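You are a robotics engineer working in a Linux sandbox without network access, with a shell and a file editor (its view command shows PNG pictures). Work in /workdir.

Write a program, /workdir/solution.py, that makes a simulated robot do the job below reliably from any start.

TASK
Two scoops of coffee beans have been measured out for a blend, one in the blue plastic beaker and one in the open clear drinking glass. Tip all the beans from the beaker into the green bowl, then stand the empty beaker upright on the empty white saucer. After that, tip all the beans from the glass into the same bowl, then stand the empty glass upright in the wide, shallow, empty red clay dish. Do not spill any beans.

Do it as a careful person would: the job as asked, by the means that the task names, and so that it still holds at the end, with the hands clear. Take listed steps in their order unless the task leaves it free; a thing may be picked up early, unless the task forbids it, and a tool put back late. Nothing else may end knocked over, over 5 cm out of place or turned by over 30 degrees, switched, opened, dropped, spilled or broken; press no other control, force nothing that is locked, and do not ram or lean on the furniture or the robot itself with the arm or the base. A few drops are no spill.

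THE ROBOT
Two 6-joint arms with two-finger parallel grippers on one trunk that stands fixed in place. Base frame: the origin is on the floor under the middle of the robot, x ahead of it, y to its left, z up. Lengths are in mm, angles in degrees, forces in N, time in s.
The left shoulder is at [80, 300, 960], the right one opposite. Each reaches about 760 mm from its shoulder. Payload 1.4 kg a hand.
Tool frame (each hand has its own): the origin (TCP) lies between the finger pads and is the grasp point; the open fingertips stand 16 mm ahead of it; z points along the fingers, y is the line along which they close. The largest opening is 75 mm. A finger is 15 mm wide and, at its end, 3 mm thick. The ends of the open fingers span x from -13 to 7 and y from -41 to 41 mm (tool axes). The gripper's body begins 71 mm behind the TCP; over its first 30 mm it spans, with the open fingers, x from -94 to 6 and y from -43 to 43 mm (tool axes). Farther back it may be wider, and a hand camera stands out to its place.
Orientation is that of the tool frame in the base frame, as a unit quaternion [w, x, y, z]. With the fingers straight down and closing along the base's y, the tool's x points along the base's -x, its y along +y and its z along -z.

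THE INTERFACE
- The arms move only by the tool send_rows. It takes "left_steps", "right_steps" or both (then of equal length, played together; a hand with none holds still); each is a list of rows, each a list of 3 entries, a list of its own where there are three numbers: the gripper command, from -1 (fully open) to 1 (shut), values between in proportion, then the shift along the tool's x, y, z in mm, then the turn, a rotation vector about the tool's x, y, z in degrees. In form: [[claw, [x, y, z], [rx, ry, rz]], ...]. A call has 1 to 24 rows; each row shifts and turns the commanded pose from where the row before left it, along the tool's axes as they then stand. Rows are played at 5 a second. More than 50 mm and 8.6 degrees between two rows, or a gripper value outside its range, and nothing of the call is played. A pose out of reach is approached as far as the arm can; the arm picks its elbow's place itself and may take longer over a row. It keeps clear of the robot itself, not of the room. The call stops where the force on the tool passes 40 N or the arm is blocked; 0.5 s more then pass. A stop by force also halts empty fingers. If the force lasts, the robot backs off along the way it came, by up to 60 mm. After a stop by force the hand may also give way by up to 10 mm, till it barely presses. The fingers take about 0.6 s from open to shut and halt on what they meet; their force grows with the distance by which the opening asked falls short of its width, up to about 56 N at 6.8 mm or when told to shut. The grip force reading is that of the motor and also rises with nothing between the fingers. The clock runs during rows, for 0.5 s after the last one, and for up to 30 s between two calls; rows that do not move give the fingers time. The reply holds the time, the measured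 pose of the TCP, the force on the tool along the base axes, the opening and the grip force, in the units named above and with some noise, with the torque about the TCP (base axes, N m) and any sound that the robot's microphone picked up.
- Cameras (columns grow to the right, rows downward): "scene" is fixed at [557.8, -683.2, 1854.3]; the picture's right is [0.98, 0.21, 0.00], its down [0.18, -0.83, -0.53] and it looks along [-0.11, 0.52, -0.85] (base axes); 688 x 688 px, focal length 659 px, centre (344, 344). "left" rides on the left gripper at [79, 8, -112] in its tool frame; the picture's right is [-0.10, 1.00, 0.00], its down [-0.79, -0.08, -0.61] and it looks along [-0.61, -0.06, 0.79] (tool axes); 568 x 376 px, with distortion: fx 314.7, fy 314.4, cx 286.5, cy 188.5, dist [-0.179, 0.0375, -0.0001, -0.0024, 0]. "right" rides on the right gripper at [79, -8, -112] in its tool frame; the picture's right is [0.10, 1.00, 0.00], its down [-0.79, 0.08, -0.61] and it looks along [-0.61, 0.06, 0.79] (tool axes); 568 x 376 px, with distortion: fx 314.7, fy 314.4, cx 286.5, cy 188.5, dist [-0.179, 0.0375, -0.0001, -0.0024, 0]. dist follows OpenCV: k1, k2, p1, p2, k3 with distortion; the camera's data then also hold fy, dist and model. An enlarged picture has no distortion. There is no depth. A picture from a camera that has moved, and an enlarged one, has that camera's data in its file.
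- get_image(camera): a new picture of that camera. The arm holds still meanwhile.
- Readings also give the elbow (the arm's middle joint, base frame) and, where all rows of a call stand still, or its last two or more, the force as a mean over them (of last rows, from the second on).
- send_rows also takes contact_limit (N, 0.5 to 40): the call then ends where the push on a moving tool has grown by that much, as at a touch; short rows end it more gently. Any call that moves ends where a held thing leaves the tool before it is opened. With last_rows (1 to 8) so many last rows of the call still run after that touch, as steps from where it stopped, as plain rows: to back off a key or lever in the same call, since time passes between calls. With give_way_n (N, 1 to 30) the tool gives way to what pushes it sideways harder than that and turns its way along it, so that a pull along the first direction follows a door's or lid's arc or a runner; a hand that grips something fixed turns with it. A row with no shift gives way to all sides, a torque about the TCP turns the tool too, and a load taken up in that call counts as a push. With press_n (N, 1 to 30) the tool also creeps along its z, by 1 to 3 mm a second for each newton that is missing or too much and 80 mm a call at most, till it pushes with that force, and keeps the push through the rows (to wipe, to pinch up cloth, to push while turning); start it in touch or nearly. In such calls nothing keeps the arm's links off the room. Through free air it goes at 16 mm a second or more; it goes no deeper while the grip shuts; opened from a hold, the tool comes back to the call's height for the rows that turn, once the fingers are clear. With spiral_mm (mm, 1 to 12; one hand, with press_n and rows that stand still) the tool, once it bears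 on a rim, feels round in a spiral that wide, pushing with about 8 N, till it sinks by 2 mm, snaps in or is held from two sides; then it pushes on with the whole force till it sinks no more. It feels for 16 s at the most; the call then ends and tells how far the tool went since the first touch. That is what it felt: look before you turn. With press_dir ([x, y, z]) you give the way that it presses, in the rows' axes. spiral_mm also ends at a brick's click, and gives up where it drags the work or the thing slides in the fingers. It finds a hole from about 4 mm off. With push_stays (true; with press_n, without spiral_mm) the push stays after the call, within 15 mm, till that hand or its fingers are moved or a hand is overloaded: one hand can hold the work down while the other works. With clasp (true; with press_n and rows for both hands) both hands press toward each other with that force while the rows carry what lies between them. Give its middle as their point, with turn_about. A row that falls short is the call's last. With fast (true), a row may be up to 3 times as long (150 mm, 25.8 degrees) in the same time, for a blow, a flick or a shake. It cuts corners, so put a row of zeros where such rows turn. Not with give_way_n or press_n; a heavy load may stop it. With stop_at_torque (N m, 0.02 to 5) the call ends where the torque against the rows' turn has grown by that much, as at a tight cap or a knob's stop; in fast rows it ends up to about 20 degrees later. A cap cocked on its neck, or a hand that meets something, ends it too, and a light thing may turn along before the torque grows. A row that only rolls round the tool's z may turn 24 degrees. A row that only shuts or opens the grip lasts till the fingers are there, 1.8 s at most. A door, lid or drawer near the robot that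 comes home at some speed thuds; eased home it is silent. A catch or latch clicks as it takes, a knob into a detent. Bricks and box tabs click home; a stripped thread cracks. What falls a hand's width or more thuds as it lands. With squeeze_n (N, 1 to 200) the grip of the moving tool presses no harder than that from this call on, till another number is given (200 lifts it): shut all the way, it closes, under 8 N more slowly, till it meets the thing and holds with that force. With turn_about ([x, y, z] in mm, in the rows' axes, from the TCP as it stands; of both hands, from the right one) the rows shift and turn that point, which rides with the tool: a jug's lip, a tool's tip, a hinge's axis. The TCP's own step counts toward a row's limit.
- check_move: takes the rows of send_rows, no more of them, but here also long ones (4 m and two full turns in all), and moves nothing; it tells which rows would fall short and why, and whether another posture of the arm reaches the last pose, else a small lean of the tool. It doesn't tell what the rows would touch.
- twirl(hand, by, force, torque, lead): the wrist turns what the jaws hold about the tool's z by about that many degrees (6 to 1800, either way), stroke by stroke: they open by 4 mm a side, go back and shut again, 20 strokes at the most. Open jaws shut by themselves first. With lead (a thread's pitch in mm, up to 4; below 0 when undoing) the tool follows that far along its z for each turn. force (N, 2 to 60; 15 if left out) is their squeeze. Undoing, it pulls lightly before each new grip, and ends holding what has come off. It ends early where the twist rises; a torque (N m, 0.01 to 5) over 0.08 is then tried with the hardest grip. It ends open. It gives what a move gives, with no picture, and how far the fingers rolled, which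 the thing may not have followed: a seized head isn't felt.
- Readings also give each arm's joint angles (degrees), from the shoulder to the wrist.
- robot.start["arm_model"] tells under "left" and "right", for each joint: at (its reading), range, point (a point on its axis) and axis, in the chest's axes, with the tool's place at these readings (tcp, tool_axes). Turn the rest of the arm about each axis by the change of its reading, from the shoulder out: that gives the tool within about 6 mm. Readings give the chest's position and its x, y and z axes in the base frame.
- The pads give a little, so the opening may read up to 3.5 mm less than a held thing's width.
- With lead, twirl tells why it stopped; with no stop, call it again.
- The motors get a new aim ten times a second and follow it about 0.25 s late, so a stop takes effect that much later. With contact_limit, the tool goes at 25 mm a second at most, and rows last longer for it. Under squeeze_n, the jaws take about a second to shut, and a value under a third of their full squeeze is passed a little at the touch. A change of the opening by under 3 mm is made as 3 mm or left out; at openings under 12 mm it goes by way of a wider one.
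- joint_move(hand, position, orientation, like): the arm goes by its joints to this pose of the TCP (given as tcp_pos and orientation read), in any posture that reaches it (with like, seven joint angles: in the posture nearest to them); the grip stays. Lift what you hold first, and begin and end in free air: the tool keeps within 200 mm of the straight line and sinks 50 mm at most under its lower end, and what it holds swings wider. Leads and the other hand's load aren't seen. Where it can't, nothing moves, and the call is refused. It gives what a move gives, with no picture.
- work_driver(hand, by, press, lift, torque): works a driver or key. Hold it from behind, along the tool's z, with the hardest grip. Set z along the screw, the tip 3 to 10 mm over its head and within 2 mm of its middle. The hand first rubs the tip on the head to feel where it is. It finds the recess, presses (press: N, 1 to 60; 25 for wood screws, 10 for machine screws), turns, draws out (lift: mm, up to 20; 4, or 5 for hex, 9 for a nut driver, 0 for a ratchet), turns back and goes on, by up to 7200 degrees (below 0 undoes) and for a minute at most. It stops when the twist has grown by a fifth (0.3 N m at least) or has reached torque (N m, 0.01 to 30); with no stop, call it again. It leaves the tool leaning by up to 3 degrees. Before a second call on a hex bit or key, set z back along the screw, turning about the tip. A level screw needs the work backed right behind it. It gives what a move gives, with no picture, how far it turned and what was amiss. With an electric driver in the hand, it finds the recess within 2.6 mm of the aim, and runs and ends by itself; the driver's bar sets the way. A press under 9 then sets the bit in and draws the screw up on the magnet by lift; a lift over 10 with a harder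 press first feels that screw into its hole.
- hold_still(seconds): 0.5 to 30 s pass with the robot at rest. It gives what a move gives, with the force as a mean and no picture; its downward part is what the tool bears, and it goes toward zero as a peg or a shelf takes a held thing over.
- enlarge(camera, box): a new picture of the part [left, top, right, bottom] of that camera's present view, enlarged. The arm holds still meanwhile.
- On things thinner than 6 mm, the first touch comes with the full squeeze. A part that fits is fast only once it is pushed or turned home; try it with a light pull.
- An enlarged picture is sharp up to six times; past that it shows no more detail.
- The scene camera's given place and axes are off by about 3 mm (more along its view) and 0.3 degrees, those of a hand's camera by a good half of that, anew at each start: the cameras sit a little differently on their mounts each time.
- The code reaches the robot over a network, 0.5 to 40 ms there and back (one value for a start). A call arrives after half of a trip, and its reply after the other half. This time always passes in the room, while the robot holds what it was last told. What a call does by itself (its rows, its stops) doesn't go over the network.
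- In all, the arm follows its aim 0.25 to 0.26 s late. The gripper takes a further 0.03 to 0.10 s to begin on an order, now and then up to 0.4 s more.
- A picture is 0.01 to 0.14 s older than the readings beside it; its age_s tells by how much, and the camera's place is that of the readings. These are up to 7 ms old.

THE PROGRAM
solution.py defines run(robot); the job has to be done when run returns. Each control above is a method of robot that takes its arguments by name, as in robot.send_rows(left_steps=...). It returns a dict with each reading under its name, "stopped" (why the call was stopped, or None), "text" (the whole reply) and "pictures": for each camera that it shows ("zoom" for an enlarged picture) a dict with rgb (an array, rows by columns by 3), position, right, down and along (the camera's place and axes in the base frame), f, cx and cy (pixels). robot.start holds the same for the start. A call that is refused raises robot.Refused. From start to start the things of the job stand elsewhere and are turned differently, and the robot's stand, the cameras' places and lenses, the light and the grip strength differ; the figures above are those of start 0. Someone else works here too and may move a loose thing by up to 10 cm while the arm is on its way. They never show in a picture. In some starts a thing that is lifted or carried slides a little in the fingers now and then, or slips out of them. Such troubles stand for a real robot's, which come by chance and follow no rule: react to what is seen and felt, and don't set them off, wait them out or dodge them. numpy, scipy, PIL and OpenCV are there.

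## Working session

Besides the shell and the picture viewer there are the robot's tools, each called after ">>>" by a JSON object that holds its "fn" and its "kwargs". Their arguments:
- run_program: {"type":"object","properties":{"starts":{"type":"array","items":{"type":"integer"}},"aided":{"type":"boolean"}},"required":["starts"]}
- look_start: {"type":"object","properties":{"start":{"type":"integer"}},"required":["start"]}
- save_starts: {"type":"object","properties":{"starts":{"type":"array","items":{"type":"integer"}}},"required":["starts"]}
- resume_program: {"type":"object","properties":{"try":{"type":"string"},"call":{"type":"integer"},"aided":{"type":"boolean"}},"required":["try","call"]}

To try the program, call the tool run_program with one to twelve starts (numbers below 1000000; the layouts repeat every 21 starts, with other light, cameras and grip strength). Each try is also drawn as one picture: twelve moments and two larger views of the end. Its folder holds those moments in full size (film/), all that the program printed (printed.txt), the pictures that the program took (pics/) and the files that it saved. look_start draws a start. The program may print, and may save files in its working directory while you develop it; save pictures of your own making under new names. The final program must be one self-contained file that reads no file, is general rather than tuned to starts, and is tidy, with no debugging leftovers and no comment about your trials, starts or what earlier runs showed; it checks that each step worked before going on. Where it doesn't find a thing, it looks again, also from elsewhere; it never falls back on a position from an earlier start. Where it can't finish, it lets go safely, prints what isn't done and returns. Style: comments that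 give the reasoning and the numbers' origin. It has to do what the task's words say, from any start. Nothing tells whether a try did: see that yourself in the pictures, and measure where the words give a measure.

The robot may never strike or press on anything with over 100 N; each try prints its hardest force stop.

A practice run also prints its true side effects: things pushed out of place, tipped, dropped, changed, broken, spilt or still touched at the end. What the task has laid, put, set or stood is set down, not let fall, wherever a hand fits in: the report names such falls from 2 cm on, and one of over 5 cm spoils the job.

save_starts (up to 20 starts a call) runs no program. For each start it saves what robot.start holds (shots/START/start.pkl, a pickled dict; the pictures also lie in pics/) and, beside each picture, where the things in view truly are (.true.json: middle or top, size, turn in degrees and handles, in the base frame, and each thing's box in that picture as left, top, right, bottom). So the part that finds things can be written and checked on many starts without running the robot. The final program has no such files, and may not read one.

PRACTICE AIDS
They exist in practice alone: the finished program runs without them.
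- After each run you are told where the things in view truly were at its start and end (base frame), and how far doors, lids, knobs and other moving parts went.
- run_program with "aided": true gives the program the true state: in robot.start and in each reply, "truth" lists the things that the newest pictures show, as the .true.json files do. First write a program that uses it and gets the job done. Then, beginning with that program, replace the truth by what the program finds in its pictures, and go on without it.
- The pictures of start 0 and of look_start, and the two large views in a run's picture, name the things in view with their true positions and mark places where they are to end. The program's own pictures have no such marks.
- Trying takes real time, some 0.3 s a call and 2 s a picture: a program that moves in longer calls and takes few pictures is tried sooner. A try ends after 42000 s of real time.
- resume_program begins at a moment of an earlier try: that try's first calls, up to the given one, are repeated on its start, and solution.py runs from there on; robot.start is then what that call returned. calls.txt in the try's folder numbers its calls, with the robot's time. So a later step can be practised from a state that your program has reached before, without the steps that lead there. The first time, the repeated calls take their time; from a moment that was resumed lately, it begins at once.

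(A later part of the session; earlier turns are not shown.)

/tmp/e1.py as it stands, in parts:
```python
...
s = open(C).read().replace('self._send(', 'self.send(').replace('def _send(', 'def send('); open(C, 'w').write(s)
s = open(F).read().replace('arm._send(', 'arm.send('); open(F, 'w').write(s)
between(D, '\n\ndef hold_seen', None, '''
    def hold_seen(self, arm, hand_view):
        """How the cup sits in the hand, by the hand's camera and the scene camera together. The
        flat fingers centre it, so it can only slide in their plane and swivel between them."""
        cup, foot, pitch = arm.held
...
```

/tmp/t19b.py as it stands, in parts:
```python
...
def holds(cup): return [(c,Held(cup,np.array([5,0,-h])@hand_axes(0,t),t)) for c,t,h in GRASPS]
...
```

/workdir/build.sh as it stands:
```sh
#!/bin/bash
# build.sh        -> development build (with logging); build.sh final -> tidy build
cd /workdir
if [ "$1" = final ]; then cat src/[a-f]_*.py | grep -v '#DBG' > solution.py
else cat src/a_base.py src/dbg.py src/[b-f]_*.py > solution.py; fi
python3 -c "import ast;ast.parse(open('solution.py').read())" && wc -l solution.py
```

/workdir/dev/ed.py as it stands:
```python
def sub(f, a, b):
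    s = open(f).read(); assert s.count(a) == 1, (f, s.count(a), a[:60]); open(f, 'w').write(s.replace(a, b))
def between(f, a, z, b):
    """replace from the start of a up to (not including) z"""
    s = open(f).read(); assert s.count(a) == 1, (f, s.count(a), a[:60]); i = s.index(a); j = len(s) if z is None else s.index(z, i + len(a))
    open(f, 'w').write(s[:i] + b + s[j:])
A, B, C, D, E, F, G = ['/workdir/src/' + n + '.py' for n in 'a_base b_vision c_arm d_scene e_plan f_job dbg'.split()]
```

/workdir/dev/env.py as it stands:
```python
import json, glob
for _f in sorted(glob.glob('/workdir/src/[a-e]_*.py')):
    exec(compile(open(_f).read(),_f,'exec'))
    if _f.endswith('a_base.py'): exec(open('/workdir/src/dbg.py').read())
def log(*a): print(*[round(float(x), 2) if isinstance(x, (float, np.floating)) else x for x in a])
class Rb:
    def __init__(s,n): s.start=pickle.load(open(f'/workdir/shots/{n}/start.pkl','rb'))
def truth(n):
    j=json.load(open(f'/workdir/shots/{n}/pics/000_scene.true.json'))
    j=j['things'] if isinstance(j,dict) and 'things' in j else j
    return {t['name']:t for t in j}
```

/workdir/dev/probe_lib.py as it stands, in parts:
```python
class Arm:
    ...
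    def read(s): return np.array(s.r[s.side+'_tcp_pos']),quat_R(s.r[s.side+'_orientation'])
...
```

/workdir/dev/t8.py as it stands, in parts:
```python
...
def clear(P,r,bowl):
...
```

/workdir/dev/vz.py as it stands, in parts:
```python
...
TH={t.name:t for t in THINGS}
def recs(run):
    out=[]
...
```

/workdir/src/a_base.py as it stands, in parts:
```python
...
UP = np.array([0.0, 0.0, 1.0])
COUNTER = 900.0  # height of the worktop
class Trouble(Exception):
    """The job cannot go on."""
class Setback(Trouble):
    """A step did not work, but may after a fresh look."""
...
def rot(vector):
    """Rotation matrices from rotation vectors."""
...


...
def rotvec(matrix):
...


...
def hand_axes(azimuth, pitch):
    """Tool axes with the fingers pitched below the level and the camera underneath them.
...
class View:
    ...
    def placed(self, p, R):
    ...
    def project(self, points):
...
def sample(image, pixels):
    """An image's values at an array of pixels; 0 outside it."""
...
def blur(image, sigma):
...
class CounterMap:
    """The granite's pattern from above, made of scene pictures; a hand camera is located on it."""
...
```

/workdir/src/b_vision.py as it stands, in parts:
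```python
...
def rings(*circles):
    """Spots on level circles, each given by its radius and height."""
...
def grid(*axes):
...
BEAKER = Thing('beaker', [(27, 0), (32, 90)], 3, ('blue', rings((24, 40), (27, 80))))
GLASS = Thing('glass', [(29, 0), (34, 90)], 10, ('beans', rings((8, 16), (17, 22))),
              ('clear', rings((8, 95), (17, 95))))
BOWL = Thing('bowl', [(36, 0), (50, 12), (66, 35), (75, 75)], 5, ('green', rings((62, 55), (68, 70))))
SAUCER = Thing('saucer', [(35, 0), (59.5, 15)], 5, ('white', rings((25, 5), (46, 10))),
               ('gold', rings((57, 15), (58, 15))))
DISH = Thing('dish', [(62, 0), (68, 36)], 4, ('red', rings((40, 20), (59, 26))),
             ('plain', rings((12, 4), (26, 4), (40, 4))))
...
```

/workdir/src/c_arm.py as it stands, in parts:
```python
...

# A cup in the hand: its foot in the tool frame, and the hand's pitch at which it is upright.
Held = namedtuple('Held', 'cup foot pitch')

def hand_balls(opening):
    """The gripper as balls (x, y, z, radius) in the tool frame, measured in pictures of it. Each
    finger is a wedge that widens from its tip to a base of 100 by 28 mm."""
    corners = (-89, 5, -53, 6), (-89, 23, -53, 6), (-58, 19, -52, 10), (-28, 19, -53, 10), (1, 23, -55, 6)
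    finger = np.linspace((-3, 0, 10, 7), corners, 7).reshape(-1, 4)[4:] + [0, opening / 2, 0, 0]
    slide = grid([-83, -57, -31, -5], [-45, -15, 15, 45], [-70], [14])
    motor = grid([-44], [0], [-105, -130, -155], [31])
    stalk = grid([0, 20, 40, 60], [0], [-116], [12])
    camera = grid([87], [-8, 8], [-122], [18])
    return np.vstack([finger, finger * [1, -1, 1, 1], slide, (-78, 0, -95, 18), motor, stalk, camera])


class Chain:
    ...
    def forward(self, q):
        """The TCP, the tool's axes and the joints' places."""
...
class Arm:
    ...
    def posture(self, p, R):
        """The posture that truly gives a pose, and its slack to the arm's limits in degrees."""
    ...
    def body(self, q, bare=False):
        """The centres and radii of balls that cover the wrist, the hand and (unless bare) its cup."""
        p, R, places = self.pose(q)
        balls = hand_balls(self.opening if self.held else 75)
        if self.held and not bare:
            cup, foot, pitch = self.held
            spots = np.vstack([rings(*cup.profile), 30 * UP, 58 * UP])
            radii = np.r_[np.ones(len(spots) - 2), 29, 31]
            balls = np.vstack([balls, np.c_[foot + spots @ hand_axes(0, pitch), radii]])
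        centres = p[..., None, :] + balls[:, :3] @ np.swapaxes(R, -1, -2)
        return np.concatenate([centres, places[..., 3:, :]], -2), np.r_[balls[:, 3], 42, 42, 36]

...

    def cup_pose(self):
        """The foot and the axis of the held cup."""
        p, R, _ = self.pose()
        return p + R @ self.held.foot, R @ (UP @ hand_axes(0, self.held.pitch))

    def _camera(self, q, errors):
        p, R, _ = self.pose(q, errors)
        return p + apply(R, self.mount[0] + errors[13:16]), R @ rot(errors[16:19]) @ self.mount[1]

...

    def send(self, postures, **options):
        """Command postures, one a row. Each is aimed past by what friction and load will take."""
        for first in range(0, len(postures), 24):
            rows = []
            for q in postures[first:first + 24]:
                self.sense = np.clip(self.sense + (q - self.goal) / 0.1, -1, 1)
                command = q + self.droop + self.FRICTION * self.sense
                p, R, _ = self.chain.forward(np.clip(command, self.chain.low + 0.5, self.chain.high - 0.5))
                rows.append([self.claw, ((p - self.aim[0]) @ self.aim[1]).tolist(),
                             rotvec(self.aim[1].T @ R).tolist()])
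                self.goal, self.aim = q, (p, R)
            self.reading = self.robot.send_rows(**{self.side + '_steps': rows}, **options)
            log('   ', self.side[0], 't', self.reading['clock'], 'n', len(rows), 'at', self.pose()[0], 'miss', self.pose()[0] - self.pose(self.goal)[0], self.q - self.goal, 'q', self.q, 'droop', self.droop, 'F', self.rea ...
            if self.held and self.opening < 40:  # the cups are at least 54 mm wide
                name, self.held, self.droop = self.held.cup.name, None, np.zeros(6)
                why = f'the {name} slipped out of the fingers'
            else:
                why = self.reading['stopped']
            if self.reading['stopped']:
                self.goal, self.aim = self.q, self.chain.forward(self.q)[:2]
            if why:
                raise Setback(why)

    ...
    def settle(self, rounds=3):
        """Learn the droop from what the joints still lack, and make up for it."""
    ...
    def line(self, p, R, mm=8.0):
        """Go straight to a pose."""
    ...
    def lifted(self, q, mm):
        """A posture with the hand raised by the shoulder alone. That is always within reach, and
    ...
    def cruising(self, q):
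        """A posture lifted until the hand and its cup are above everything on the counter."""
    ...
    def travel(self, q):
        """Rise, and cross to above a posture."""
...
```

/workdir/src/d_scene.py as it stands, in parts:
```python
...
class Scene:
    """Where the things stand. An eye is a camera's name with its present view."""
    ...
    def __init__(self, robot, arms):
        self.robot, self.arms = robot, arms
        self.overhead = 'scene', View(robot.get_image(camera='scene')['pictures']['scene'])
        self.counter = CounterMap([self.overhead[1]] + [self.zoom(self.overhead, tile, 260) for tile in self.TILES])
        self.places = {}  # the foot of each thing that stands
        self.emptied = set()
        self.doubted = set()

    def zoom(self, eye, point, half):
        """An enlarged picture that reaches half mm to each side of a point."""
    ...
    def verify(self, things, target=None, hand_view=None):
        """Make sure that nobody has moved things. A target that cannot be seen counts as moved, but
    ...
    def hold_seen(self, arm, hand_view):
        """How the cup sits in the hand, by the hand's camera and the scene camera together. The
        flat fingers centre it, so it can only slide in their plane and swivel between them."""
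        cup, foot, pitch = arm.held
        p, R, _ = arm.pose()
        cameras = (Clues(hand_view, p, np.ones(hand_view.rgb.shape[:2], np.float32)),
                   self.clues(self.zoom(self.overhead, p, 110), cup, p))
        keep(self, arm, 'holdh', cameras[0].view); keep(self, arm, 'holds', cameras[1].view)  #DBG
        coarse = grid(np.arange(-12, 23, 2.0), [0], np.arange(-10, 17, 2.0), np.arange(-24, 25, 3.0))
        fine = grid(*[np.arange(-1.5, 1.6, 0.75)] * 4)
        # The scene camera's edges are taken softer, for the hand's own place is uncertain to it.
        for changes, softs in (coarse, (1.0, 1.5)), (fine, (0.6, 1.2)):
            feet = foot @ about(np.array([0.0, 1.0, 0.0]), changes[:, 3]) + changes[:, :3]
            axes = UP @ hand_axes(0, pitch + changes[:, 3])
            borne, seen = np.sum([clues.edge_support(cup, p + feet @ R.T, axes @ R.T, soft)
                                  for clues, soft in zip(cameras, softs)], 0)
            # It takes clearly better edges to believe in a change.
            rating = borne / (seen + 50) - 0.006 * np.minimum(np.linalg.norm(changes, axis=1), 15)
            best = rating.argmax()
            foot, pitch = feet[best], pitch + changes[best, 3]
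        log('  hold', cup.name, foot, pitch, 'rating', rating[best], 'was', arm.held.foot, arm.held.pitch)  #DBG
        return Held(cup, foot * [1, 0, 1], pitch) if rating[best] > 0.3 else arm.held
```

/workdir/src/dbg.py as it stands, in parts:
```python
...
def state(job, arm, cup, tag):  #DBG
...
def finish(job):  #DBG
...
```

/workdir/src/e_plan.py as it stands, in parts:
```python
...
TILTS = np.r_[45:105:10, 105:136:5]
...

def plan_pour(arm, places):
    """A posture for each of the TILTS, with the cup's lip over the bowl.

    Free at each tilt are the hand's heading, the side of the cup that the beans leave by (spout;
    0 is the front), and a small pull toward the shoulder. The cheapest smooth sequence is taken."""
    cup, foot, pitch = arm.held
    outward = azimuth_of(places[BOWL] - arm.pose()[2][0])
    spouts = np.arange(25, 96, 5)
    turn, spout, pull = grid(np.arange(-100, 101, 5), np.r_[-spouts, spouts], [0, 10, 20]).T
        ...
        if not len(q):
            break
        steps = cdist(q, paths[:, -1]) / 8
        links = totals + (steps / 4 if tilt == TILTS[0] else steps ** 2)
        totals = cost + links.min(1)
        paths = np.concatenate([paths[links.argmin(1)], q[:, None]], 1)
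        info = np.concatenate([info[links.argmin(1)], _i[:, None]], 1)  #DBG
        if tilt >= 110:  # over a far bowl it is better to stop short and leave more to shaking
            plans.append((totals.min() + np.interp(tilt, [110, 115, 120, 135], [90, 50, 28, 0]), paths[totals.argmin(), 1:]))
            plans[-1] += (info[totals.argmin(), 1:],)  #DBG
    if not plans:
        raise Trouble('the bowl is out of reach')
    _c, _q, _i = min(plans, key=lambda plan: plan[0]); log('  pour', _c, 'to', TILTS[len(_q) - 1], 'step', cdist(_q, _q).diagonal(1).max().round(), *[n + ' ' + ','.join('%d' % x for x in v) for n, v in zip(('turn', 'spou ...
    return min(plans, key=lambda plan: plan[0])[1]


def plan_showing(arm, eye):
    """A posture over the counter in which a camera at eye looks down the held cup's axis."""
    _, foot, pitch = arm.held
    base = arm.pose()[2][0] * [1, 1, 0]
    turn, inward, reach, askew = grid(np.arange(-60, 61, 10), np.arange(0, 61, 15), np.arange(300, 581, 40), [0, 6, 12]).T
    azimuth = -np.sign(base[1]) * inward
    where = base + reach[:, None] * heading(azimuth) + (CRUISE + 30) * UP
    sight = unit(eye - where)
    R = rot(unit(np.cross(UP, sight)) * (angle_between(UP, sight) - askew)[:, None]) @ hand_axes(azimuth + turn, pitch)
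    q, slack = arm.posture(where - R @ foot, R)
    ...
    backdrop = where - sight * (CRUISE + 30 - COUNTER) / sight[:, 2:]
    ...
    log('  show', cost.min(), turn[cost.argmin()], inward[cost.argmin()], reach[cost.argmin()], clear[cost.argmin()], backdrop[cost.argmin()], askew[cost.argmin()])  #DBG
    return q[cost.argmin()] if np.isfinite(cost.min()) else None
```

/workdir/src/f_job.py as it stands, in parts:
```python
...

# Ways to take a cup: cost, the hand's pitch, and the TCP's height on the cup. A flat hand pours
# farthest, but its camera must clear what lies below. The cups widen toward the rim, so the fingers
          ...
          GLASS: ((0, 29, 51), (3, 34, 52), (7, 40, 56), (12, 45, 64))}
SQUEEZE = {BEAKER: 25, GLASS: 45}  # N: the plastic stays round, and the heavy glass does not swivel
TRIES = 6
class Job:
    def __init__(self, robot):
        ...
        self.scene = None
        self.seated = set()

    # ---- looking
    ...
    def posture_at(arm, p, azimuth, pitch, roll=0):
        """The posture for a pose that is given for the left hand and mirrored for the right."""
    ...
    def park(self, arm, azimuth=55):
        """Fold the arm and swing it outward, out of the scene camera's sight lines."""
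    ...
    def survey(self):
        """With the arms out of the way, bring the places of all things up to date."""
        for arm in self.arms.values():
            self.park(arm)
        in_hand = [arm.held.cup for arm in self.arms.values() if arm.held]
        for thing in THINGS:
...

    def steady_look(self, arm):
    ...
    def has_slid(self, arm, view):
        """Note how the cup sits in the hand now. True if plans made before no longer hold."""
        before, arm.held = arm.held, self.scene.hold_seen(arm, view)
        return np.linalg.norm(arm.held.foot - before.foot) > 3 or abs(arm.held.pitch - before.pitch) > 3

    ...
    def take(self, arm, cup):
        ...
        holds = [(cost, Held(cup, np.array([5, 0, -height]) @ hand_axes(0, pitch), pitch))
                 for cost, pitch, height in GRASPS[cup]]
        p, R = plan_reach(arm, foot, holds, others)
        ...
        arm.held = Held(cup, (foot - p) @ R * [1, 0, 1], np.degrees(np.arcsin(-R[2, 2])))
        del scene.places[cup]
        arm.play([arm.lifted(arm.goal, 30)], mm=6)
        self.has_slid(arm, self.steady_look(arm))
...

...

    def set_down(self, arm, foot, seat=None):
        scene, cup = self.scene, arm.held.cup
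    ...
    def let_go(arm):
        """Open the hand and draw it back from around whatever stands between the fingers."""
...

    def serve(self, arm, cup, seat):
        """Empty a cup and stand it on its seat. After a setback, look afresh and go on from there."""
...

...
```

View /workdir/pics/t32.png

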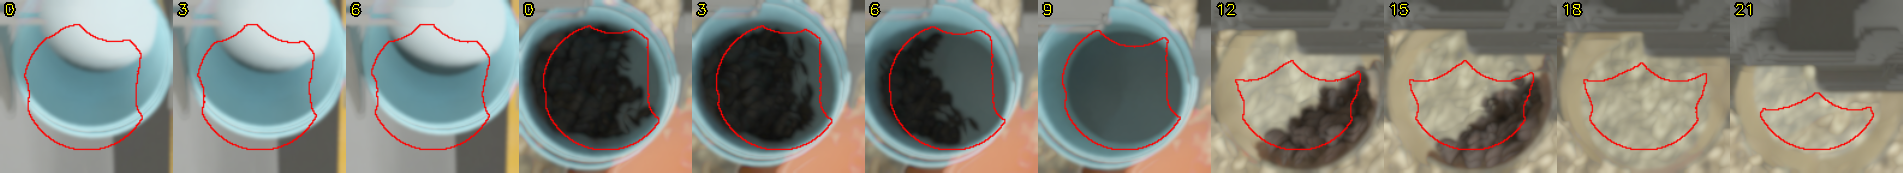

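```bash
cd /workdir && cat > /tmp/e6.py <<'E'
exec(open('/workdir/dev/ed.py').read())
# ---- arm
between(C, '# A cup in the hand', 'def hand_balls', '''
class Held(namedtuple('Held', 'cup foot pitch')):
    """A cup in the hand: its foot in the tool frame, and the hand's pitch at which it is upright."""

    @property
    def axes(self):
        """The cup's axes (ahead, sideways, up) in the tool frame, as rows."""
        return hand_axes(0, self.pitch)

    @property
    def firm(self):
        """Whether the pads lie across the cup's middle and under its rim, at a workable pitch."""
        ahead, _, up = self.axes @ self.foot
        return ahead < 13 and -up < self.cup.height - 24 and 17 < self.pitch < 50


''')
sub(C, '''            cup, foot, pitch = self.held
            spots = np.vstack([rings(*cup.profile), 30 * UP, 58 * UP])
''', '''            spots = np.vstack([rings(*self.held.cup.profile), 30 * UP, 58 * UP])
''')
sub(C, 'np.c_[foot + spots @ hand_axes(0, pitch), radii]', 'np.c_[self.held.foot + spots @ self.held.axes, radii]')
between(C, '    def cup_pose', '    def _camera', '''    def on_cup(self, spots):
        """Where spots of the held cup are, given from its foot."""
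        p, R, _ = self.pose()
        return p + (self.held.foot + spots @ self.held.axes) @ R.T

''')
between(C, '    def send(', '            log(', '''    def _rows_to(self, q):
        """The row for a posture (several if it is too far), aimed past it by what friction and
        load will take."""
        self.sense = np.clip(self.sense + (q - self.goal) / 0.1, -1, 1)
        self.goal = q
        command = q + self.droop + self.FRICTION * self.sense
        p, R, _ = self.chain.forward(np.clip(command, self.chain.low + 0.5, self.chain.high - 0.5))
        shift, turn = (p - self.aim[0]) @ self.aim[1], rotvec(self.aim[1].T @ R)
        self.aim = p, R
        n = int(max(np.linalg.norm(shift) / 45, np.linalg.norm(turn) / 8)) + 1
        return [[self.claw, (shift @ rot(turn * i / n) / n).tolist(), (turn / n).tolist()] for i in range(n)]

    def send(self, postures, **options):
        """Command postures, one a row."""
        pending = [row for q in postures for row in self._rows_to(q)]
        while pending:
            rows, pending = pending[:24], pending[24:]
            self.reading = self.robot.send_rows(**{self.side + '_steps': rows}, **options)
''')
# ---- scene
sub(D, "        self.counter = CounterMap([self.overhead[1]] + [self.zoom(self.overhead, tile, 260) for tile in self.TILES])\n",
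"""        tiles = [self.zoom(self.overhead, middle, 260) for middle in self.TILES]
        self.counter = CounterMap([self.overhead[1], *tiles])
        # How blue the granite comes out serves as a gauge of the light.
        self.light = np.median([sample(view.rgb[..., 2], view.project(middle + rings((60, 0), (120, 0), (150, 0))))
                                for view, middle in zip(tiles, self.TILES)])
""")
sub(D, 'np.arange(-12, 23, 2.0), [0], np.arange(-10, 17, 2.0), np.arange(-24, 25, 3.0))', 'np.arange(-16, 51, 2.0), [0], np.arange(-10, 23, 2.0), np.arange(-24, 25, 4.0))')
sub(D, "fine = grid(*[np.arange(-1.5, 1.6, 0.75)] * 4)", "fine = grid(*[np.arange(-1.5, 1.6, 0.75)] * 3, np.arange(-3, 3.1))")
open(D, 'a').write('''
    def floor_seen(self, arm):
        """The held cup's floor by the scene camera, at two pixels a mm: how blue it is against the
        granite. Beans give back hardly any blue. What is hidden or no floor counts as bright."""
        cup = arm.held.cup
        spots = grid(*[np.arange(-32, 32, 0.5)] * 2, [cup.floor + 4]).reshape(128, 128, 3)
        middle = arm.on_cup(spots[64, 64])
        clues = self.clues(self.zoom(self.overhead, middle, 70), cup, middle)
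        keep(self, arm, 'show', clues.view)  #DBG
        pixels = clues.view.project(arm.on_cup(spots))
        shown = (sample(clues.free, pixels) > 0.99) & (np.linalg.norm(spots[..., :2], axis=-1) < cup.radius - 3)
        return np.where(shown, sample(clues.view.rgb[..., 2], pixels) / self.light, 1)
''')
# ---- plan
sub(E, 'def plan_pour(arm, places):', 'def plan_pour(arm, places, thorough):')
sub(E, '''            plans.append((totals.min() + np.interp(tilt, [110, 115, 120, 135], [90, 50, 28, 0]), paths[totals.argmin(), 1:]))
''', '''            shortfall = np.interp(tilt, [110, 115, 120, 135], [100, 60, 28, 0]) * (4 if thorough else 1)
            plans.append((totals.min() + shortfall, paths[totals.argmin(), 1:]))
''')
# ---- job
between(F, '# Ways to take a cup', 'SQUEEZE =', '''# Ways to take a cup: cost, the hand's pitch, and the TCP's height on the cup. The cups widen upward,
# so the fingers bear above the TCP: taken any higher, a cup hangs from its rim, where it swivels and
# slides. A flat hand pours farthest, but its camera must clear what lies below.
GRASPS = (0, 28, 52), (3, 34, 51), (7, 40, 54), (12, 45, 60)
''')
sub(F, 'GRASPS[cup]]', 'GRASPS]')
sub(F, "        self.seated = set()\n", "        self.taken_from = None\n        self.pours = {BEAKER: 0, GLASS: 0}\n        self.seated = set()\n")
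sub(F, '''        """With the arms out of the way, bring the places of all things up to date."""
        for arm in self.arms.values():
            self.park(arm)
''', '''        """With the free arms out of the way, bring the places of all things up to date."""
        for arm in self.arms.values():
            if arm.held:
                arm.travel(arm.goal)
            else:
                self.park(arm)
''')
between(F, "        del scene.places[cup]\n        arm.play([arm.lifted(arm.goal, 30)]", '    def set_down', '''        self.taken_from = scene.places.pop(cup)
        arm.play([arm.cruising(arm.goal)], mm=10)
        self.has_slid(arm, self.steady_look(arm))
        state(self, arm, cup, 'lifted')  #DBG

    def aim_pour(self, arm):
        """Tip the cup over the bowl by 65 degrees, where no bean moves yet. Returns the whole path."""
        scene, cup = self.scene, arm.held.cup
        for _ in range(TRIES):
            if not arm.held.firm:
                break
            path = plan_pour(arm, scene.places, thorough=self.pours[cup] > 0)
            arm.travel(path[0])
            arm.settle(1)
            scene.verify(scene.places)
            arm.play(path[:3], mm=12, degrees=4)
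            view = self.steady_look(arm)
            if not self.has_slid(arm, view):
                scene.verify([BOWL], BOWL, view)
                return path
        self.put_aside(arm)
        raise Setback(f'the {cup.name} has slid too far and needs a new grip')

    def pour(self, arm):
        cup, path = arm.held.cup, self.aim_pour(arm)
        way_back = list(path[2::-1])
        try:
            for tilt, q in zip(TILTS[3:], path[3:]):
                arm.play([q], mm=6, degrees=1.5)  # slowly, so that the beans trickle rather than rush
                way_back.insert(0, q)
                arm.settle(1)
                state(self, arm, cup, 'tilt')  #DBG
                if tilt < 100:  # until then most of the beans can still be held back
                    self.scene.verify([BOWL])
            self.shake(arm)
            state(self, arm, cup, 'shaken')  #DBG
            self.pours[cup] += 1
        finally:
            # Whatever happened, right the cup over the bowl; higher, as friction now drags the other way.
            arm.play(arm.lifted(np.array(way_back), 15), mm=14, degrees=5)

    @staticmethod
    def shake(arm):
        """Jog the tipped cup along its axis by 8 mm, which loosens the beans that friction holds."""
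        q = arm.goal
        p, R, _ = arm.pose(q)
        drawn_up = arm.posture(p - 8 * R @ arm.held.axes[2], R)[0]
        arm.send([drawn_up, q] * 5 + [q] * 4)

    def beans_left(self, arm):
        """Show the scene camera the inside of the cup. Beans stay dark while the arm swings a
        little, unlike the granite's specks behind the glass."""
        cup, q = arm.held.cup, plan_showing(arm, self.scene.overhead[1].p)
        arm.travel(q)
        self.has_slid(arm, self.steady_look(arm))
        brightest = self.scene.floor_seen(arm)
        for swing in -2, 2:
            arm.travel(q + [swing, 0, 0, 0, 0, 0])
            brightest = np.maximum(brightest, self.scene.floor_seen(arm))
        darkest = cv2.blur(brightest, (8, 8)).min()  # over 4 mm, the thickness of a bean
        log('EMPTY?', cup.name, darkest, self.scene.light, 'visible', (brightest != 1).mean())  #DBG
        # Beans give under 0.1 in the beaker's shade and 0.2 in the glass; bare floors 0.3 and 0.8.
        return darkest < {BEAKER: 0.17, GLASS: 0.33}[cup]

''')
between(F, '    def serve(', None, '''    def put_aside(self, arm):
        """Stand the cup on the counter, as near to where it came from as there is room."""
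        spots = self.taken_from * [1, 1, 0] + grid(*[np.arange(-150, 151, 10)] * 2, [COUNTER])
        cost = np.linalg.norm(spots - self.taken_from, axis=1)
        cost[(cost > 1) & (abs(spots[:, 0] - 560) > 90)] = np.inf  # off the edge, or among the crockery
        for thing, foot in self.scene.places.items():
            cost[np.linalg.norm(spots - foot, axis=1) < thing.radius + arm.held.cup.radius + 20] = np.inf
        self.set_down(arm, spots[cost.argmin()])

    def serve(self, arm, cup, seat):
        """Empty a cup and stand it on its seat. After a setback, look afresh and go on from there."""
        scene = self.scene
        play = min(seat.profile[0][0] - cup.profile[0][0] + 2, 20)  # as far as the seat's floor is flat
        self.seated.discard(cup)
        for _ in range(2 * TRIES):
            try:
                self.survey()
                if cup in scene.emptied and not arm.held:
                    if np.linalg.norm((scene.places[cup] - scene.places[seat])[:2]) < play:
                        self.seated.add(cup)
                        return
                if not arm.held:
                    self.take(arm, cup)
                while cup not in scene.emptied:
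                    if self.pours[cup] and not self.beans_left(arm):
                        scene.emptied.add(cup)
                    elif self.pours[cup] < 3:
                        self.pour(arm)
                    else:  # a dark spot that three pours have not shifted is more likely a shadow
                        print(f'Something dark still shows in the {cup.name}; it may not be empty.')
                        scene.emptied.add(cup)
                self.set_down(arm, scene.places[seat] + seat.floor * UP, seat)
            except Setback as setback:
                print(f'Looking again: {setback}.')
                log('SETBACK', setback)  #DBG
                if not arm.held:
                    self.let_go(arm)
        raise Trouble(f'too many setbacks with the {cup.name}')

    def work(self):
        for arm in self.arms.values():
            # The hands start beside the counter's front edge and below its top.
            p, R, _ = arm.pose()
            arm.line(p + [-40, 0, 80], R, mm=20)
            arm.play([self.posture_at(arm, [290, 300, 1040], 0, 45)])
            self.park(arm)
        self.scene = Scene(self.robot, self.arms)
        self.serve(self.arms['left'], BEAKER, SAUCER)
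        self.serve(self.arms['right'], GLASS, DISH)
        self.serve(self.arms['left'], BEAKER, SAUCER)  # only looks, unless the beaker was disturbed since

    def wind_up(self):
        """Stand down whatever is held and take the hands clear."""
        for arm in self.arms.values():
            try:
                if arm.held:
                    self.put_aside(arm)
                else:
                    self.let_go(arm)
                self.park(arm)
            except (Trouble, self.robot.Refused) as trouble:
                print(f'The {arm.side} hand stays where it is: {trouble}.')

    def report(self):
        for cup, seat in (BEAKER, SAUCER), (GLASS, DISH):
            if not (self.scene and cup in self.scene.emptied):
                print(f'Not done: the {cup.name} has not been emptied into the bowl.')
            if cup not in self.seated:
                print(f'Not done: the {cup.name} has not been seen standing on the {seat.name}.')
        if len(self.seated) == 2:
            print('Done: both cups are poured out and stand in their places.')


def run(robot):
    job = Job(robot)
    try:
        job.work()
    except (Trouble, robot.Refused) as trouble:
        print(f'Giving up: {trouble}.')
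        job.wind_up()
    job.report()
    finish(job)  #DBG
''')
sub(E, '[0, 6, 12]).T', '[0, 6, 12, 25]).T')
sub(E, '    return q[cost.argmin()] if np.isfinite(cost.min()) else None\n', '''    if np.isinf(cost.min()):
        raise Trouble(f'the {arm.held.cup.name} cannot be shown to the scene camera')
    return q[cost.argmin()]
''')
sub(F, 'np.linalg.norm(arm.held.foot - before.foot) > 3 or abs(arm.held.pitch - before.pitch) > 3', 'np.linalg.norm(arm.held.foot - before.foot) > 4 or abs(arm.held.pitch - before.pitch) > 3.5')
E
python3 /tmp/e6.py && ./build.sh && cat > /tmp/t.py <<'E'
exec(open('dev/env.py').read());exec(open('dev/vz.py').read())
def keep(*a): pass
class FA:
    def __init__(s,r): s.r=r;s.held=Held(TH[r['held'][0]],*r['held'][1:])
    def shadow(s,t=None): return s.r['shadow']
    def pose(s): return s.r['pose']
R=recs('009_start4');h=[r for r in R if r['tag']=='hand' and r['held']][-1];t=[r for r in R if r['tag']=='tilt'][0]
a=FA(t);sc=Scene.__new__(Scene);sc.arms={'a':a};sc.places={};sc.overhead=0;sc.zoom=lambda *x:t['view']
v=h['view'];p,Rm,_=h['pose'];p2,R2,_=t['pose'];v=v.placed(p2+R2@Rm.T@(v.p-p),R2@Rm.T@v.R)
t0=time.time();H=sc.hold_seen(a,v);print(time.time()-t0,H.foot+45*H.axes[2],H.axes@H.foot,H.firm,a.held.axes@a.held.foot,a.held.firm)
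E
python3 /tmp/t.py
```

```text
1212 solution.py
  hold beaker [92.5  1.5 19.2] 11.53 rating 0.77 was [53.7  0.  31.1] 23.53
0.5761005878448486 [48.4  0.  10.2] [  0.4   0.  -94.5] False [  7.1   0.  -61.7] True
```

>>> {"fn": "run_program", "kwargs": {"starts": [4,40,47,38], "aided": true}}

```text
start 4: the program ran to its end; ended at 304 s after 326 calls; force stops 0; side effects: none; picture: runs/010_start4/film.png
truly, at the start (base frame, mm): tooth mug middle [502.0, 78.0, 945.0], turned -12.0 degrees; green bowl middle [634.0, 25.0, 938.0], turned 94.0 degrees; saucer middle [591.0, 349.0, 908.0], turned -144.0 degrees; juice glass middle [545.0, -120.0, 945.0], turned -20.0 degrees; clay dish middle [622.0, -271.0, 918.0], turned -30.0 degrees; cutlery top drawer middle [602.0, 350.0, 760.0], slid to 0.0 (shut 0.0, open 270.0); linen top drawer middle [601.0, -260.0, 738.0], slid to 0.0 (shut 0.0, open 270.0); cutlery second drawer middle [602.0, 350.0, 597.0], slid to 0.0 (shut 0.0, open 270.0); sauce bowl middle [770.0, 310.0, 930.0], turned 90.0 degrees; small clay dish middle [760.0, 470.0, 920.0], turned 90.0 degrees; orange half middle [790.0, -440.0, 930.0], turned 90.0 degrees; tomato middle [800.0, 180.0, 928.0], turned 88.0 degrees; linen middle drawer middle [597.0, -260.0, 512.0], slid to -0.0 (shut 0.0, open 270.0); tomato middle [802.0, 121.0, 926.0], turned 93.0 degrees
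truly, at the end (base frame, mm): tooth mug middle [598.0, 350.0, 950.0], turned 30.0 degrees; green bowl middle [634.0, 25.0, 938.0], turned 94.0 degrees; saucer middle [591.0, 349.0, 908.0], turned -143.0 degrees; juice glass middle [629.0, -268.0, 949.0], turned -49.0 degrees; clay dish middle [622.0, -271.0, 918.0], turned -30.0 degrees
truly, parts that move: cutlery top drawer slides from 0 (shut) to 270 (open) mm: 0 at the start, 0 to 0 on the way, 0 at the end; linen top drawer slides from 0 (shut) to 270 (open) mm: 0 at the start, 0 to 0 on the way, 0 at the end; cutlery second drawer slides from 0 (shut) to 270 (open) mm: 0 at the start, 0 to 0 on the way, 0 at the end; linen middle drawer slides from 0 (shut) to 270 (open) mm: -0 at the start, -0 to -0 on the way, -0 at the end; spray bottle trigger turns from 0 (shut) to 20 (open) degrees: -0 at the start, -0 to -0 on the way, -0 at the end
Looking again: the beaker has slid too far and needs a new grip.
Done: both cups are poured out and stand in their places.

start 40: the program ran to its end; ended at 267 s after 285 calls; force stops 0; side effects: none; picture: runs/010_start40/film.png
truly, at the start (base frame, mm): tooth mug middle [520.0, 75.0, 945.0], turned -12.0 degrees; green bowl middle [647.0, -65.0, 938.0], turned 83.0 degrees; saucer middle [596.0, 334.0, 908.0], turned -37.0 degrees; juice glass middle [511.0, -174.0, 945.0], turned -77.0 degrees; clay dish middle [639.0, -341.0, 918.0], turned -76.0 degrees; cutlery top drawer middle [602.0, 350.0, 760.0], slid to 0.0 (shut 0.0, open 270.0); linen top drawer middle [601.0, -260.0, 738.0], slid to 0.0 (shut 0.0, open 270.0); cutlery second drawer middle [602.0, 350.0, 597.0], slid to 0.0 (shut 0.0, open 270.0); sauce bowl middle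 [770.0, 310.0, 930.0], turned 90.0 degrees; small clay dish middle [760.0, 470.0, 920.0], turned 90.0 degrees; orange half middle [790.0, -440.0, 930.0], turned 90.0 degrees; tomato middle [800.0, 180.0, 928.0], turned 88.0 degrees; linen middle drawer middle [597.0, -260.0, 512.0], slid to -0.0 (shut 0.0, open 270.0); tomato middle [802.0, 121.0, 926.0], turned 93.0 degrees
truly, at the end (base frame, mm): tooth mug middle [601.0, 331.0, 950.0], turned 27.0 degrees; green bowl middle [647.0, -65.0, 938.0], turned 83.0 degrees; saucer middle [596.0, 334.0, 908.0], turned -37.0 degrees; juice glass middle [639.0, -341.0, 949.0], turned -100.0 degrees; clay dish middle [639.0, -341.0, 918.0], turned -76.0 degrees; spray bottle trigger middle [300.0, 733.0, 1125.0], turned to -0.0 degrees (shut 0.0, open 20.0); spray bottle middle [300.0, 770.0, 1035.0], turned 90.0 degrees; oven temperature dial middle [203.0, 707.0, 795.0], turned to 0.0 degrees (shut 0.0, open 260.0); croquette middle [63.0, 790.0, 915.0], turned 91.0 degrees; plate of croquettes middle [30.0, 790.0, 908.0], turned 90.0 degrees
truly, parts that move: cutlery top drawer slides from 0 (shut) to 270 (open) mm: 0 at the start, 0 to 0 on the way, 0 at the end; linen top drawer slides from 0 (shut) to 270 (open) mm: 0 at the start, 0 to 0 on the way, 0 at the end; cutlery second drawer slides from 0 (shut) to 270 (open) mm: 0 at the start, 0 to 0 on the way, 0 at the end; linen middle drawer slides from 0 (shut) to 270 (open) mm: -0 at the start, -0 to -0 on the way, -0 at the end; spray bottle trigger turns from 0 (shut) to 20 (open) degrees: -0 at the start, -0 to -0 on the way, -0 at the end; oven temperature dial turns from 0 (shut) to 260 (open) degrees: 0 at the start, 0 to 0 on the way, 0 at the end
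Done: both cups are poured out and stand in their places.

start 47: the program ran to its end; ended at 440 s after 496 calls; force stops 0; side effects: none; picture: runs/010_start47/film.png
truly, at the start (base frame, mm): tooth mug middle [671.0, 74.0, 945.0], turned 157.0 degrees; green bowl middle [604.0, -85.0, 938.0], turned -53.0 degrees; saucer middle [550.0, 226.0, 908.0], turned -30.0 degrees; juice glass middle [514.0, -252.0, 945.0], turned 117.0 degrees; clay dish middle [659.0, -369.0, 918.0], turned 102.0 degrees; cutlery top drawer middle [602.0, 250.0, 760.0], slid to 0.0 (shut 0.0, open 270.0); linen top drawer middle [601.0, -360.0, 738.0], slid to 0.0 (shut 0.0, open 270.0); cutlery second drawer middle [602.0, 250.0, 597.0], slid to 0.0 (shut 0.0, open 270.0); sauce bowl middle [770.0, 210.0, 930.0], turned 90.0 degrees
truly, at the end (base frame, mm): tooth mug middle [554.0, 228.0, 950.0], turned 169.0 degrees; green bowl middle [604.0, -85.0, 938.0], turned -53.0 degrees; saucer middle [550.0, 226.0, 908.0], turned -30.0 degrees; juice glass middle [656.0, -369.0, 949.0], turned 105.0 degrees; clay dish middle [659.0, -369.0, 918.0], turned 102.0 degrees
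truly, parts that move: cutlery top drawer slides from 0 (shut) to 270 (open) mm: 0 at the start, 0 to 0 on the way, 0 at the end; linen top drawer slides from 0 (shut) to 270 (open) mm: 0 at the start, 0 to 0 on the way, 0 at the end; cutlery second drawer slides from 0 (shut) to 270 (open) mm: 0 at the start, 0 to 0 on the way, 0 at the end
Looking again: the bowl has been moved.
Looking again: the bowl has been moved.
Looking again: the bowl has been moved.
Looking again: the bowl has been moved.
Looking again: the bowl has been moved.
Looking again: the bowl has been moved.
Looking again: the bowl has been moved.
Looking again: the bowl has been moved.
Done: both cups are poured out and stand in their places.

start 38: the program ran to its end; ended at 402 s after 472 calls; force stops 0; side effects: none; picture: runs/010_start38/film.png
truly, at the start (base frame, mm): tooth mug middle [603.0, 97.0, 945.0], turned -119.0 degrees; green bowl middle [465.0, -74.0, 938.0], turned 1.0 degrees; saucer middle [465.0, 211.0, 908.0], turned 11.0 degrees; juice glass middle [528.0, -232.0, 945.0], turned 13.0 degrees; clay dish middle [555.0, -394.0, 918.0], turned 119.0 degrees; cutlery top drawer middle [552.0, 250.0, 760.0], slid to 0.0 (shut 0.0, open 270.0); linen top drawer middle [551.0, -360.0, 738.0], slid to 0.0 (shut 0.0, open 270.0); cutlery second drawer middle [552.0, 250.0, 597.0], slid to 0.0 (shut 0.0, open 270.0); spray bottle middle [250.0, 670.0, 1035.0], turned 90.0 degrees; small clay dish middle [710.0, 370.0, 920.0], turned 90.0 degrees; sauce bowl middle [720.0, 210.0, 930.0], turned 90.0 degrees; linen middle drawer middle [547.0, -360.0, 512.0], slid to -0.0 (shut 0.0, open 270.0)
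truly, at the end (base frame, mm): tooth mug middle [469.0, 211.0, 950.0], turned -125.0 degrees; green bowl middle [465.0, -74.0, 938.0], turned 1.0 degrees; saucer middle [465.0, 211.0, 908.0], turned 11.0 degrees; juice glass middle [532.0, -231.0, 945.0], turned 13.0 degrees; clay dish middle [555.0, -394.0, 918.0], turned 119.0 degrees; spray bottle middle [250.0, 670.0, 1035.0], turned 90.0 degrees; oven temperature dial middle [153.0, 607.0, 795.0], turned to 0.0 degrees (shut 0.0, open 260.0); plate of croquettes middle [-20.0, 690.0, 908.0], turned 90.0 degrees
truly, parts that move: cutlery top drawer slides from 0 (shut) to 270 (open) mm: 0 at the start, 0 to 0 on the way, 0 at the end; linen top drawer slides from 0 (shut) to 270 (open) mm: 0 at the start, 0 to 0 on the way, 0 at the end; cutlery second drawer slides from 0 (shut) to 270 (open) mm: 0 at the start, 0 to 0 on the way, 0 at the end; linen middle drawer slides from 0 (shut) to 270 (open) mm: -0 at the start, -0 to -0 on the way, -0 at the end; oven temperature dial turns from 0 (shut) to 260 (open) degrees: 0 at the start, 0 to 0 on the way, 0 at the end
Looking again: the bowl has been moved.
Looking again: the bowl has been moved.
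Looking again: the bowl has been moved.
Looking again: the bowl has been moved.
Looking again: the bowl has been moved.
Looking again: the bowl has been moved.
Looking again: the bowl has been moved.
Looking again: the bowl has been moved.
Looking again: the bowl has been moved.
Looking again: the bowl has been moved.
Looking again: the bowl has been moved.
Looking again: the bowl has been moved.
Looking again: the bowl has been moved.
Giving up: too many setbacks with the glass.
Not done: the glass has not been emptied into the bowl.
Not done: the glass has not been seen standing on the dish.
```

```bash
cd /workdir && cat > dev/sum.sh <<'E'
#!/bin/bash
for r in "$@"; do echo "== $r"; grep -e 'STATE \(in\|lifted\|shaken\|high\|hover\|pressed\|left\)' -e ' hold' -e SETBACK -e EMPTY -e ' pour' runs/$r/log.txt | sed -e 's/ bowl \[.*//' -e 's/array//' -e 's/ step.*spout/ spout/' -e 's/ pull.*rise/ rise/' -e 's/ slack.*//' -e 's/ was .*//' | tr -s ' ' | cut -c1-150; done
E
chmod +x dev/sum.sh; dev/sum.sh 010_start4 010_start40; for r in 47 38; do grep -B3 SETBACK runs/010_start$r/log.txt | grep -e check -e STATE | sed -e 's/(array.*believed//' | cut -c1-100 | head -12; grep -e 'search scene bowl' runs/010_start$r/log.txt | head -5; grep EMPTY runs/010_start$r/log.txt; done
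```

```text
== 010_start4
STATE in (([ 3.8, -0.2, 7.8]), 0, [502.0, 78.0, 945.0], [900.0, 990.0]) believed None 0.0
 hold beaker [59.8 1.5 13.1] 13.28 rating 0.76
STATE lifted (([16.3, 1.1, 2.8]), 6, [476.0, 92.0, 1095.0], [1047.0, 1143.0]) believed [16. 0. 2.8] 4.47
STATE high (([18.3, -0.3, 3.1]), 4, [507.0, 75.0, 1001.0], [954.0, 1049.0]) believed [16. 0. 2.8] 3.4
 hold beaker [59.8 1.5 14.3] 13.28 rating 0.77
STATE hover (([17.4, -0.5, 3.9]), 8, [509.0, 74.0, 956.0], [905.0, 1007.0]) believed [16. 0. 4.] 8.46
STATE pressed (([16.7, -0.7, 3.7]), 9, [513.0, 72.0, 948.0], [897.0, 999.0]) believed [16. 0. 4.] 8.46
STATE left (([10.9, 1.8, 59.9]), 0, [505.0, 78.0, 945.0], [900.0, 990.0]) believed None 0.0
SETBACK the beaker has slid too far and needs a new grip
STATE in (([ 3.6, -0.1, 8.8]), 0, [505.0, 78.0, 945.0], [900.0, 990.0]) believed None 0.0
 hold beaker [40.5 0.8 30. ] 28.14 rating 0.73
STATE lifted (([2.1, 0.3, 7.4]), 20, [485.0, 88.0, 1109.0], [1053.0, 1165.0]) believed [0.8 0. 8.8] 19.67
 pour 63.32 to 125 spout -65,-50,-45,-45,-50 rise 64,16,32,42,55
 hold beaker [41.8 0.8 28.6] 27.14 rating 0.73
STATE shaken (([-4.2, -1.2, 6.6]), 124, [627.0, 69.0, 1078.0], [1020.0, 1135.0]) believed [1.7 0. 8.1] 126.14
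 hold beaker [35.7 0. 29.4] 31.14 rating 0.71
EMPTY? beaker 1.0 87.5 visible 0.0
STATE high (([0.8, 0.1, 3.6]), 6, [591.0, 350.0, 1005.0], [956.0, 1054.0]) believed [-2.9 0. 6.2] 6.02
 hold beaker [35.7 0. 29.4] 31.14 rating 0.73
STATE hover (([0.5, 0.3, 3.3]), 2, [593.0, 349.0, 962.0], [916.0, 1009.0]) believed [-2.9 0. 6.2] 1.45
STATE pressed (([-0.8, -1. , 3. ]), 1, [597.0, 349.0, 951.0], [905.0, 997.0]) believed [-2.9 0. 6.2] 1.05
STATE left (([-24.4, -2.5, 66.4]), 0, [598.0, 350.0, 950.0], [905.0, 995.0]) believed None 0.0
STATE in (([1.8, 0. , 7.7]), 0, [545.0, -120.0, 945.0], [900.0, 990.0]) believed None 0.0
 hold glass [38.5 0. 31.6] 29.1 rating 0.68
STATE lifted (([ 2.9, -0. , 7.6]), 18, [526.0, -126.0, 1102.0], [1045.0, 1160.0]) believed [-0.8 0. 9.7] 19.07
 pour 78.7 to 120 spout 70,55,50,50,50 rise 65,17,35,45,50
 hold glass [39.1 0. 31.7] 28.1 rating 0.69
STATE shaken (([-5.7, 2.4, 7.6]), 121, [639.0, -19.0, 1077.0], [1024.0, 1131.0]) believed [-0.6 0. 10.5] 120.8
 hold glass [30.7 -0.8 32.9] 31.1 rating 0.6
EMPTY? glass 1.0 87.5 visible 0.0
STATE high (([-6.3, 3. , 4. ]), 6, [616.0, -269.0, 1010.0], [960.0, 1060.0]) believed [-7.8 0. 9.6] 5.94
 hold glass [31.7 0. 24.3] 23.1 rating 0.62
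STATE high (([-6.9, 1.5, 3.9]), 8, [623.0, -269.0, 1008.0], [956.0, 1059.0]) believed [-9.7 0. 6.6] 0.48
STATE hover (([-5.5, 2.9, 4.1]), 4, [625.0, -269.0, 963.0], [915.0, 1012.0]) believed [-9.7 0. 6.6] 4.35
STATE pressed (([-6.1, 2.5, 4.5]), 3, [627.0, -269.0, 950.0], [903.0, 998.0]) believed [-9.7 0. 6.6] 5.34
STATE left (([-27.8, 3.9, 67.7]), 0, [629.0, -268.0, 949.0], [904.0, 994.0]) believed None 0.0
== 010_start40
STATE in (([2.6, 1.1, 8.4]), 0, [520.0, 75.0, 945.0], [900.0, 990.0]) believed None 0.0
 hold beaker [49.5 0. 34.9] 31.04 rating 0.69
STATE lifted (([13. , 3.1, 10.3]), 17, [503.0, 85.0, 1098.0], [1044.0, 1152.0]) believed [10.9 0. 11.7] 22.18
 pour 111.62 to 135 spout 90,70,75,80,80 rise 74,29,56,68,99
 hold beaker [52.4 0.8 32. ] 26.04 rating 0.78
 pour 99.1 to 120 spout 80,65,55,55,60 rise 70,22,41,53,62
 hold beaker [52.4 0. 31.2] 26.04 rating 0.81
STATE shaken (([ 7.4, 1.3, 11.3]), 118, [607.0, -90.0, 1083.0], [1023.0, 1144.0]) believed [11.9 0. 11.5] 119.93
 hold beaker [49.8 0. 32.1] 27.04 rating 0.69
EMPTY? beaker 1.0 72.5 visible 0.0
STATE high (([ 9. , 0.3, 11.1]), 8, [594.0, 330.0, 1010.0], [959.0, 1060.0]) believed [ 9.7 0. 11.6] 6.58
 hold beaker [49.2 0. 32.2] 28.04 rating 0.77
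STATE hover (([10.1, 0.5, 9.9]), 3, [598.0, 330.0, 969.0], [922.0, 1016.0]) believed [ 9.5 0. 11.1] 3.21
STATE pressed (([ 9.7, -0.4, 9.2]), 2, [599.0, 330.0, 951.0], [905.0, 997.0]) believed [ 9.5 0. 11.1] 1.71
STATE left (([-7.1, 2.9, 73.9]), 0, [601.0, 331.0, 950.0], [905.0, 995.0]) believed None 0.0
STATE in (([ 1.1, -0.9, 7.2]), 0, [511.0, -174.0, 945.0], [900.0, 990.0]) believed None 0.0
 hold glass [38.8 0. 29.7] 29.34 rating 0.69
STATE lifted (([ 0.3, -0.9, 6.9]), 21, [485.0, -181.0, 1116.0], [1061.0, 1170.0]) believed [-0.5 0. 7.6] 22.25
 pour 62.3 to 125 spout 65,50,45,40,45 rise 64,16,33,39,53
 hold glass [38.5 0. 29.7] 28.34 rating 0.7
STATE shaken (([0.5, 0.7, 9.3]), 127, [640.0, -113.0, 1079.0], [1014.0, 1144.0]) believed [-1.1 0. 8.4] 125.98
 hold glass [37.5 -0.8 31.1] 30.34 rating 0.62
EMPTY? glass 1.0 72.5 visible 0.0
STATE high (([0.5, 1.7, 6.1]), 4, [636.0, -340.0, 1008.0], [961.0, 1055.0]) believed [-1.4 0. 8.3] 5.98
 hold glass [37.3 -0.8 29. ] 28.34 rating 0.64
STATE hover (([ 0.2, -1.4, 6.1]), 1, [638.0, -341.0, 966.0], [920.0, 1012.0]) believed [-2.3 0. 7.7] 0.34
STATE pressed (([-0.4, -0.2, 5.9]), 2, [640.0, -340.0, 950.0], [903.0, 996.0]) believed [-2.3 0. 7.7] 1.49
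STATE left (([-20.6, -2.9, 64.9]), 0, [639.0, -341.0, 949.0], [904.0, 994.0]) believed None 0.0
  check bowl 3.5 [-3.5 -3.5  0. ] edge 0.78 211.75
STATE tilt  [ 3.7  0.  10.1] 95.86 bowl [[604.0, -85.0, 938.0], -53.0]
  check bowl 3.5 [-1.5 -4.5  0. ] edge 0.68 314.55
STATE tilt  [ 4.3  0.  10.1] 74.44 bowl [[604.0, -85.0, 938.0], -53.0]
  check bowl 3.5 [-3.5 -2.   0. ] edge 0.7 240.88
STATE tilt  [ 3.4  0.  10.2] 94.21 bowl [[604.0, -85.0, 938.0], -53.0]
  check bowl 3.5 [ 1.5 -3.5  0. ] edge 0.68 319.57
STATE tilt  [ 3.7  0.  10.1] 96.1 bowl [[604.0, -85.0, 938.0], -53.0]
  check bowl 3.5 [ 1.5 -3.5  0. ] edge 0.67 308.32
STATE tilt  [ 3.9  0.  10.8] 95.53 bowl [[604.0, -85.0, 938.0], -53.0]
  check bowl 3.5 [ 2. -3.  0.] edge 0.61 302.34
STATE tilt  [ 3.7  0.  10.1] 74.45 bowl [[604.0, -85.0, 938.0], -53.0]
  search scene bowl [611.5 -81.5 900. ] hint 0.89 edge 0.99 506.96 rating 0.89
EMPTY? beaker 1.0 52.0 visible 0.0
EMPTY? glass 1.0 52.0 visible 0.0
STATE tilt  [1.1 0.  8.6] 74.51 bowl [[465.0, -74.0, 938.0], 1.0]
  check bowl 3.5 [-3.5  1.5  0. ] edge 0.93 317.77
STATE tilt  [3.8 0.  8.8] 75.29 bowl [[465.0, -74.0, 938.0], 1.0]
  check bowl 3.5 [-3.5  1.   0. ] edge 0.98 208.54
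STATE tilt  [3.8 0.  8.8] 75.14 bowl [[465.0, -74.0, 938.0], 1.0]
  check bowl 3.5 [-3.5  1.   0. ] edge 0.98 208.54
STATE tilt  [3.8 0.  8.8] 74.97 bowl [[465.0, -74.0, 938.0], 1.0]
  check bowl 3.5 [-3.5  1.   0. ] edge 0.97 219.67
STATE tilt  [3.8 0.  8.8] 75.29 bowl [[465.0, -74.0, 938.0], 1.0]
  check bowl 3.5 [-3.5  1.   0. ] edge 0.98 208.56
  check bowl 3.5 [-3.5  1.   0. ] edge 0.91 258.82
  check bowl 3.5 [-3.5  1.   0. ] edge 0.92 258.82
  search scene bowl [456.5 -63.  900. ] hint 0.92 edge 1.0 495.18 rating 0.94
EMPTY? beaker 1.0 90.0 visible 0.0
```

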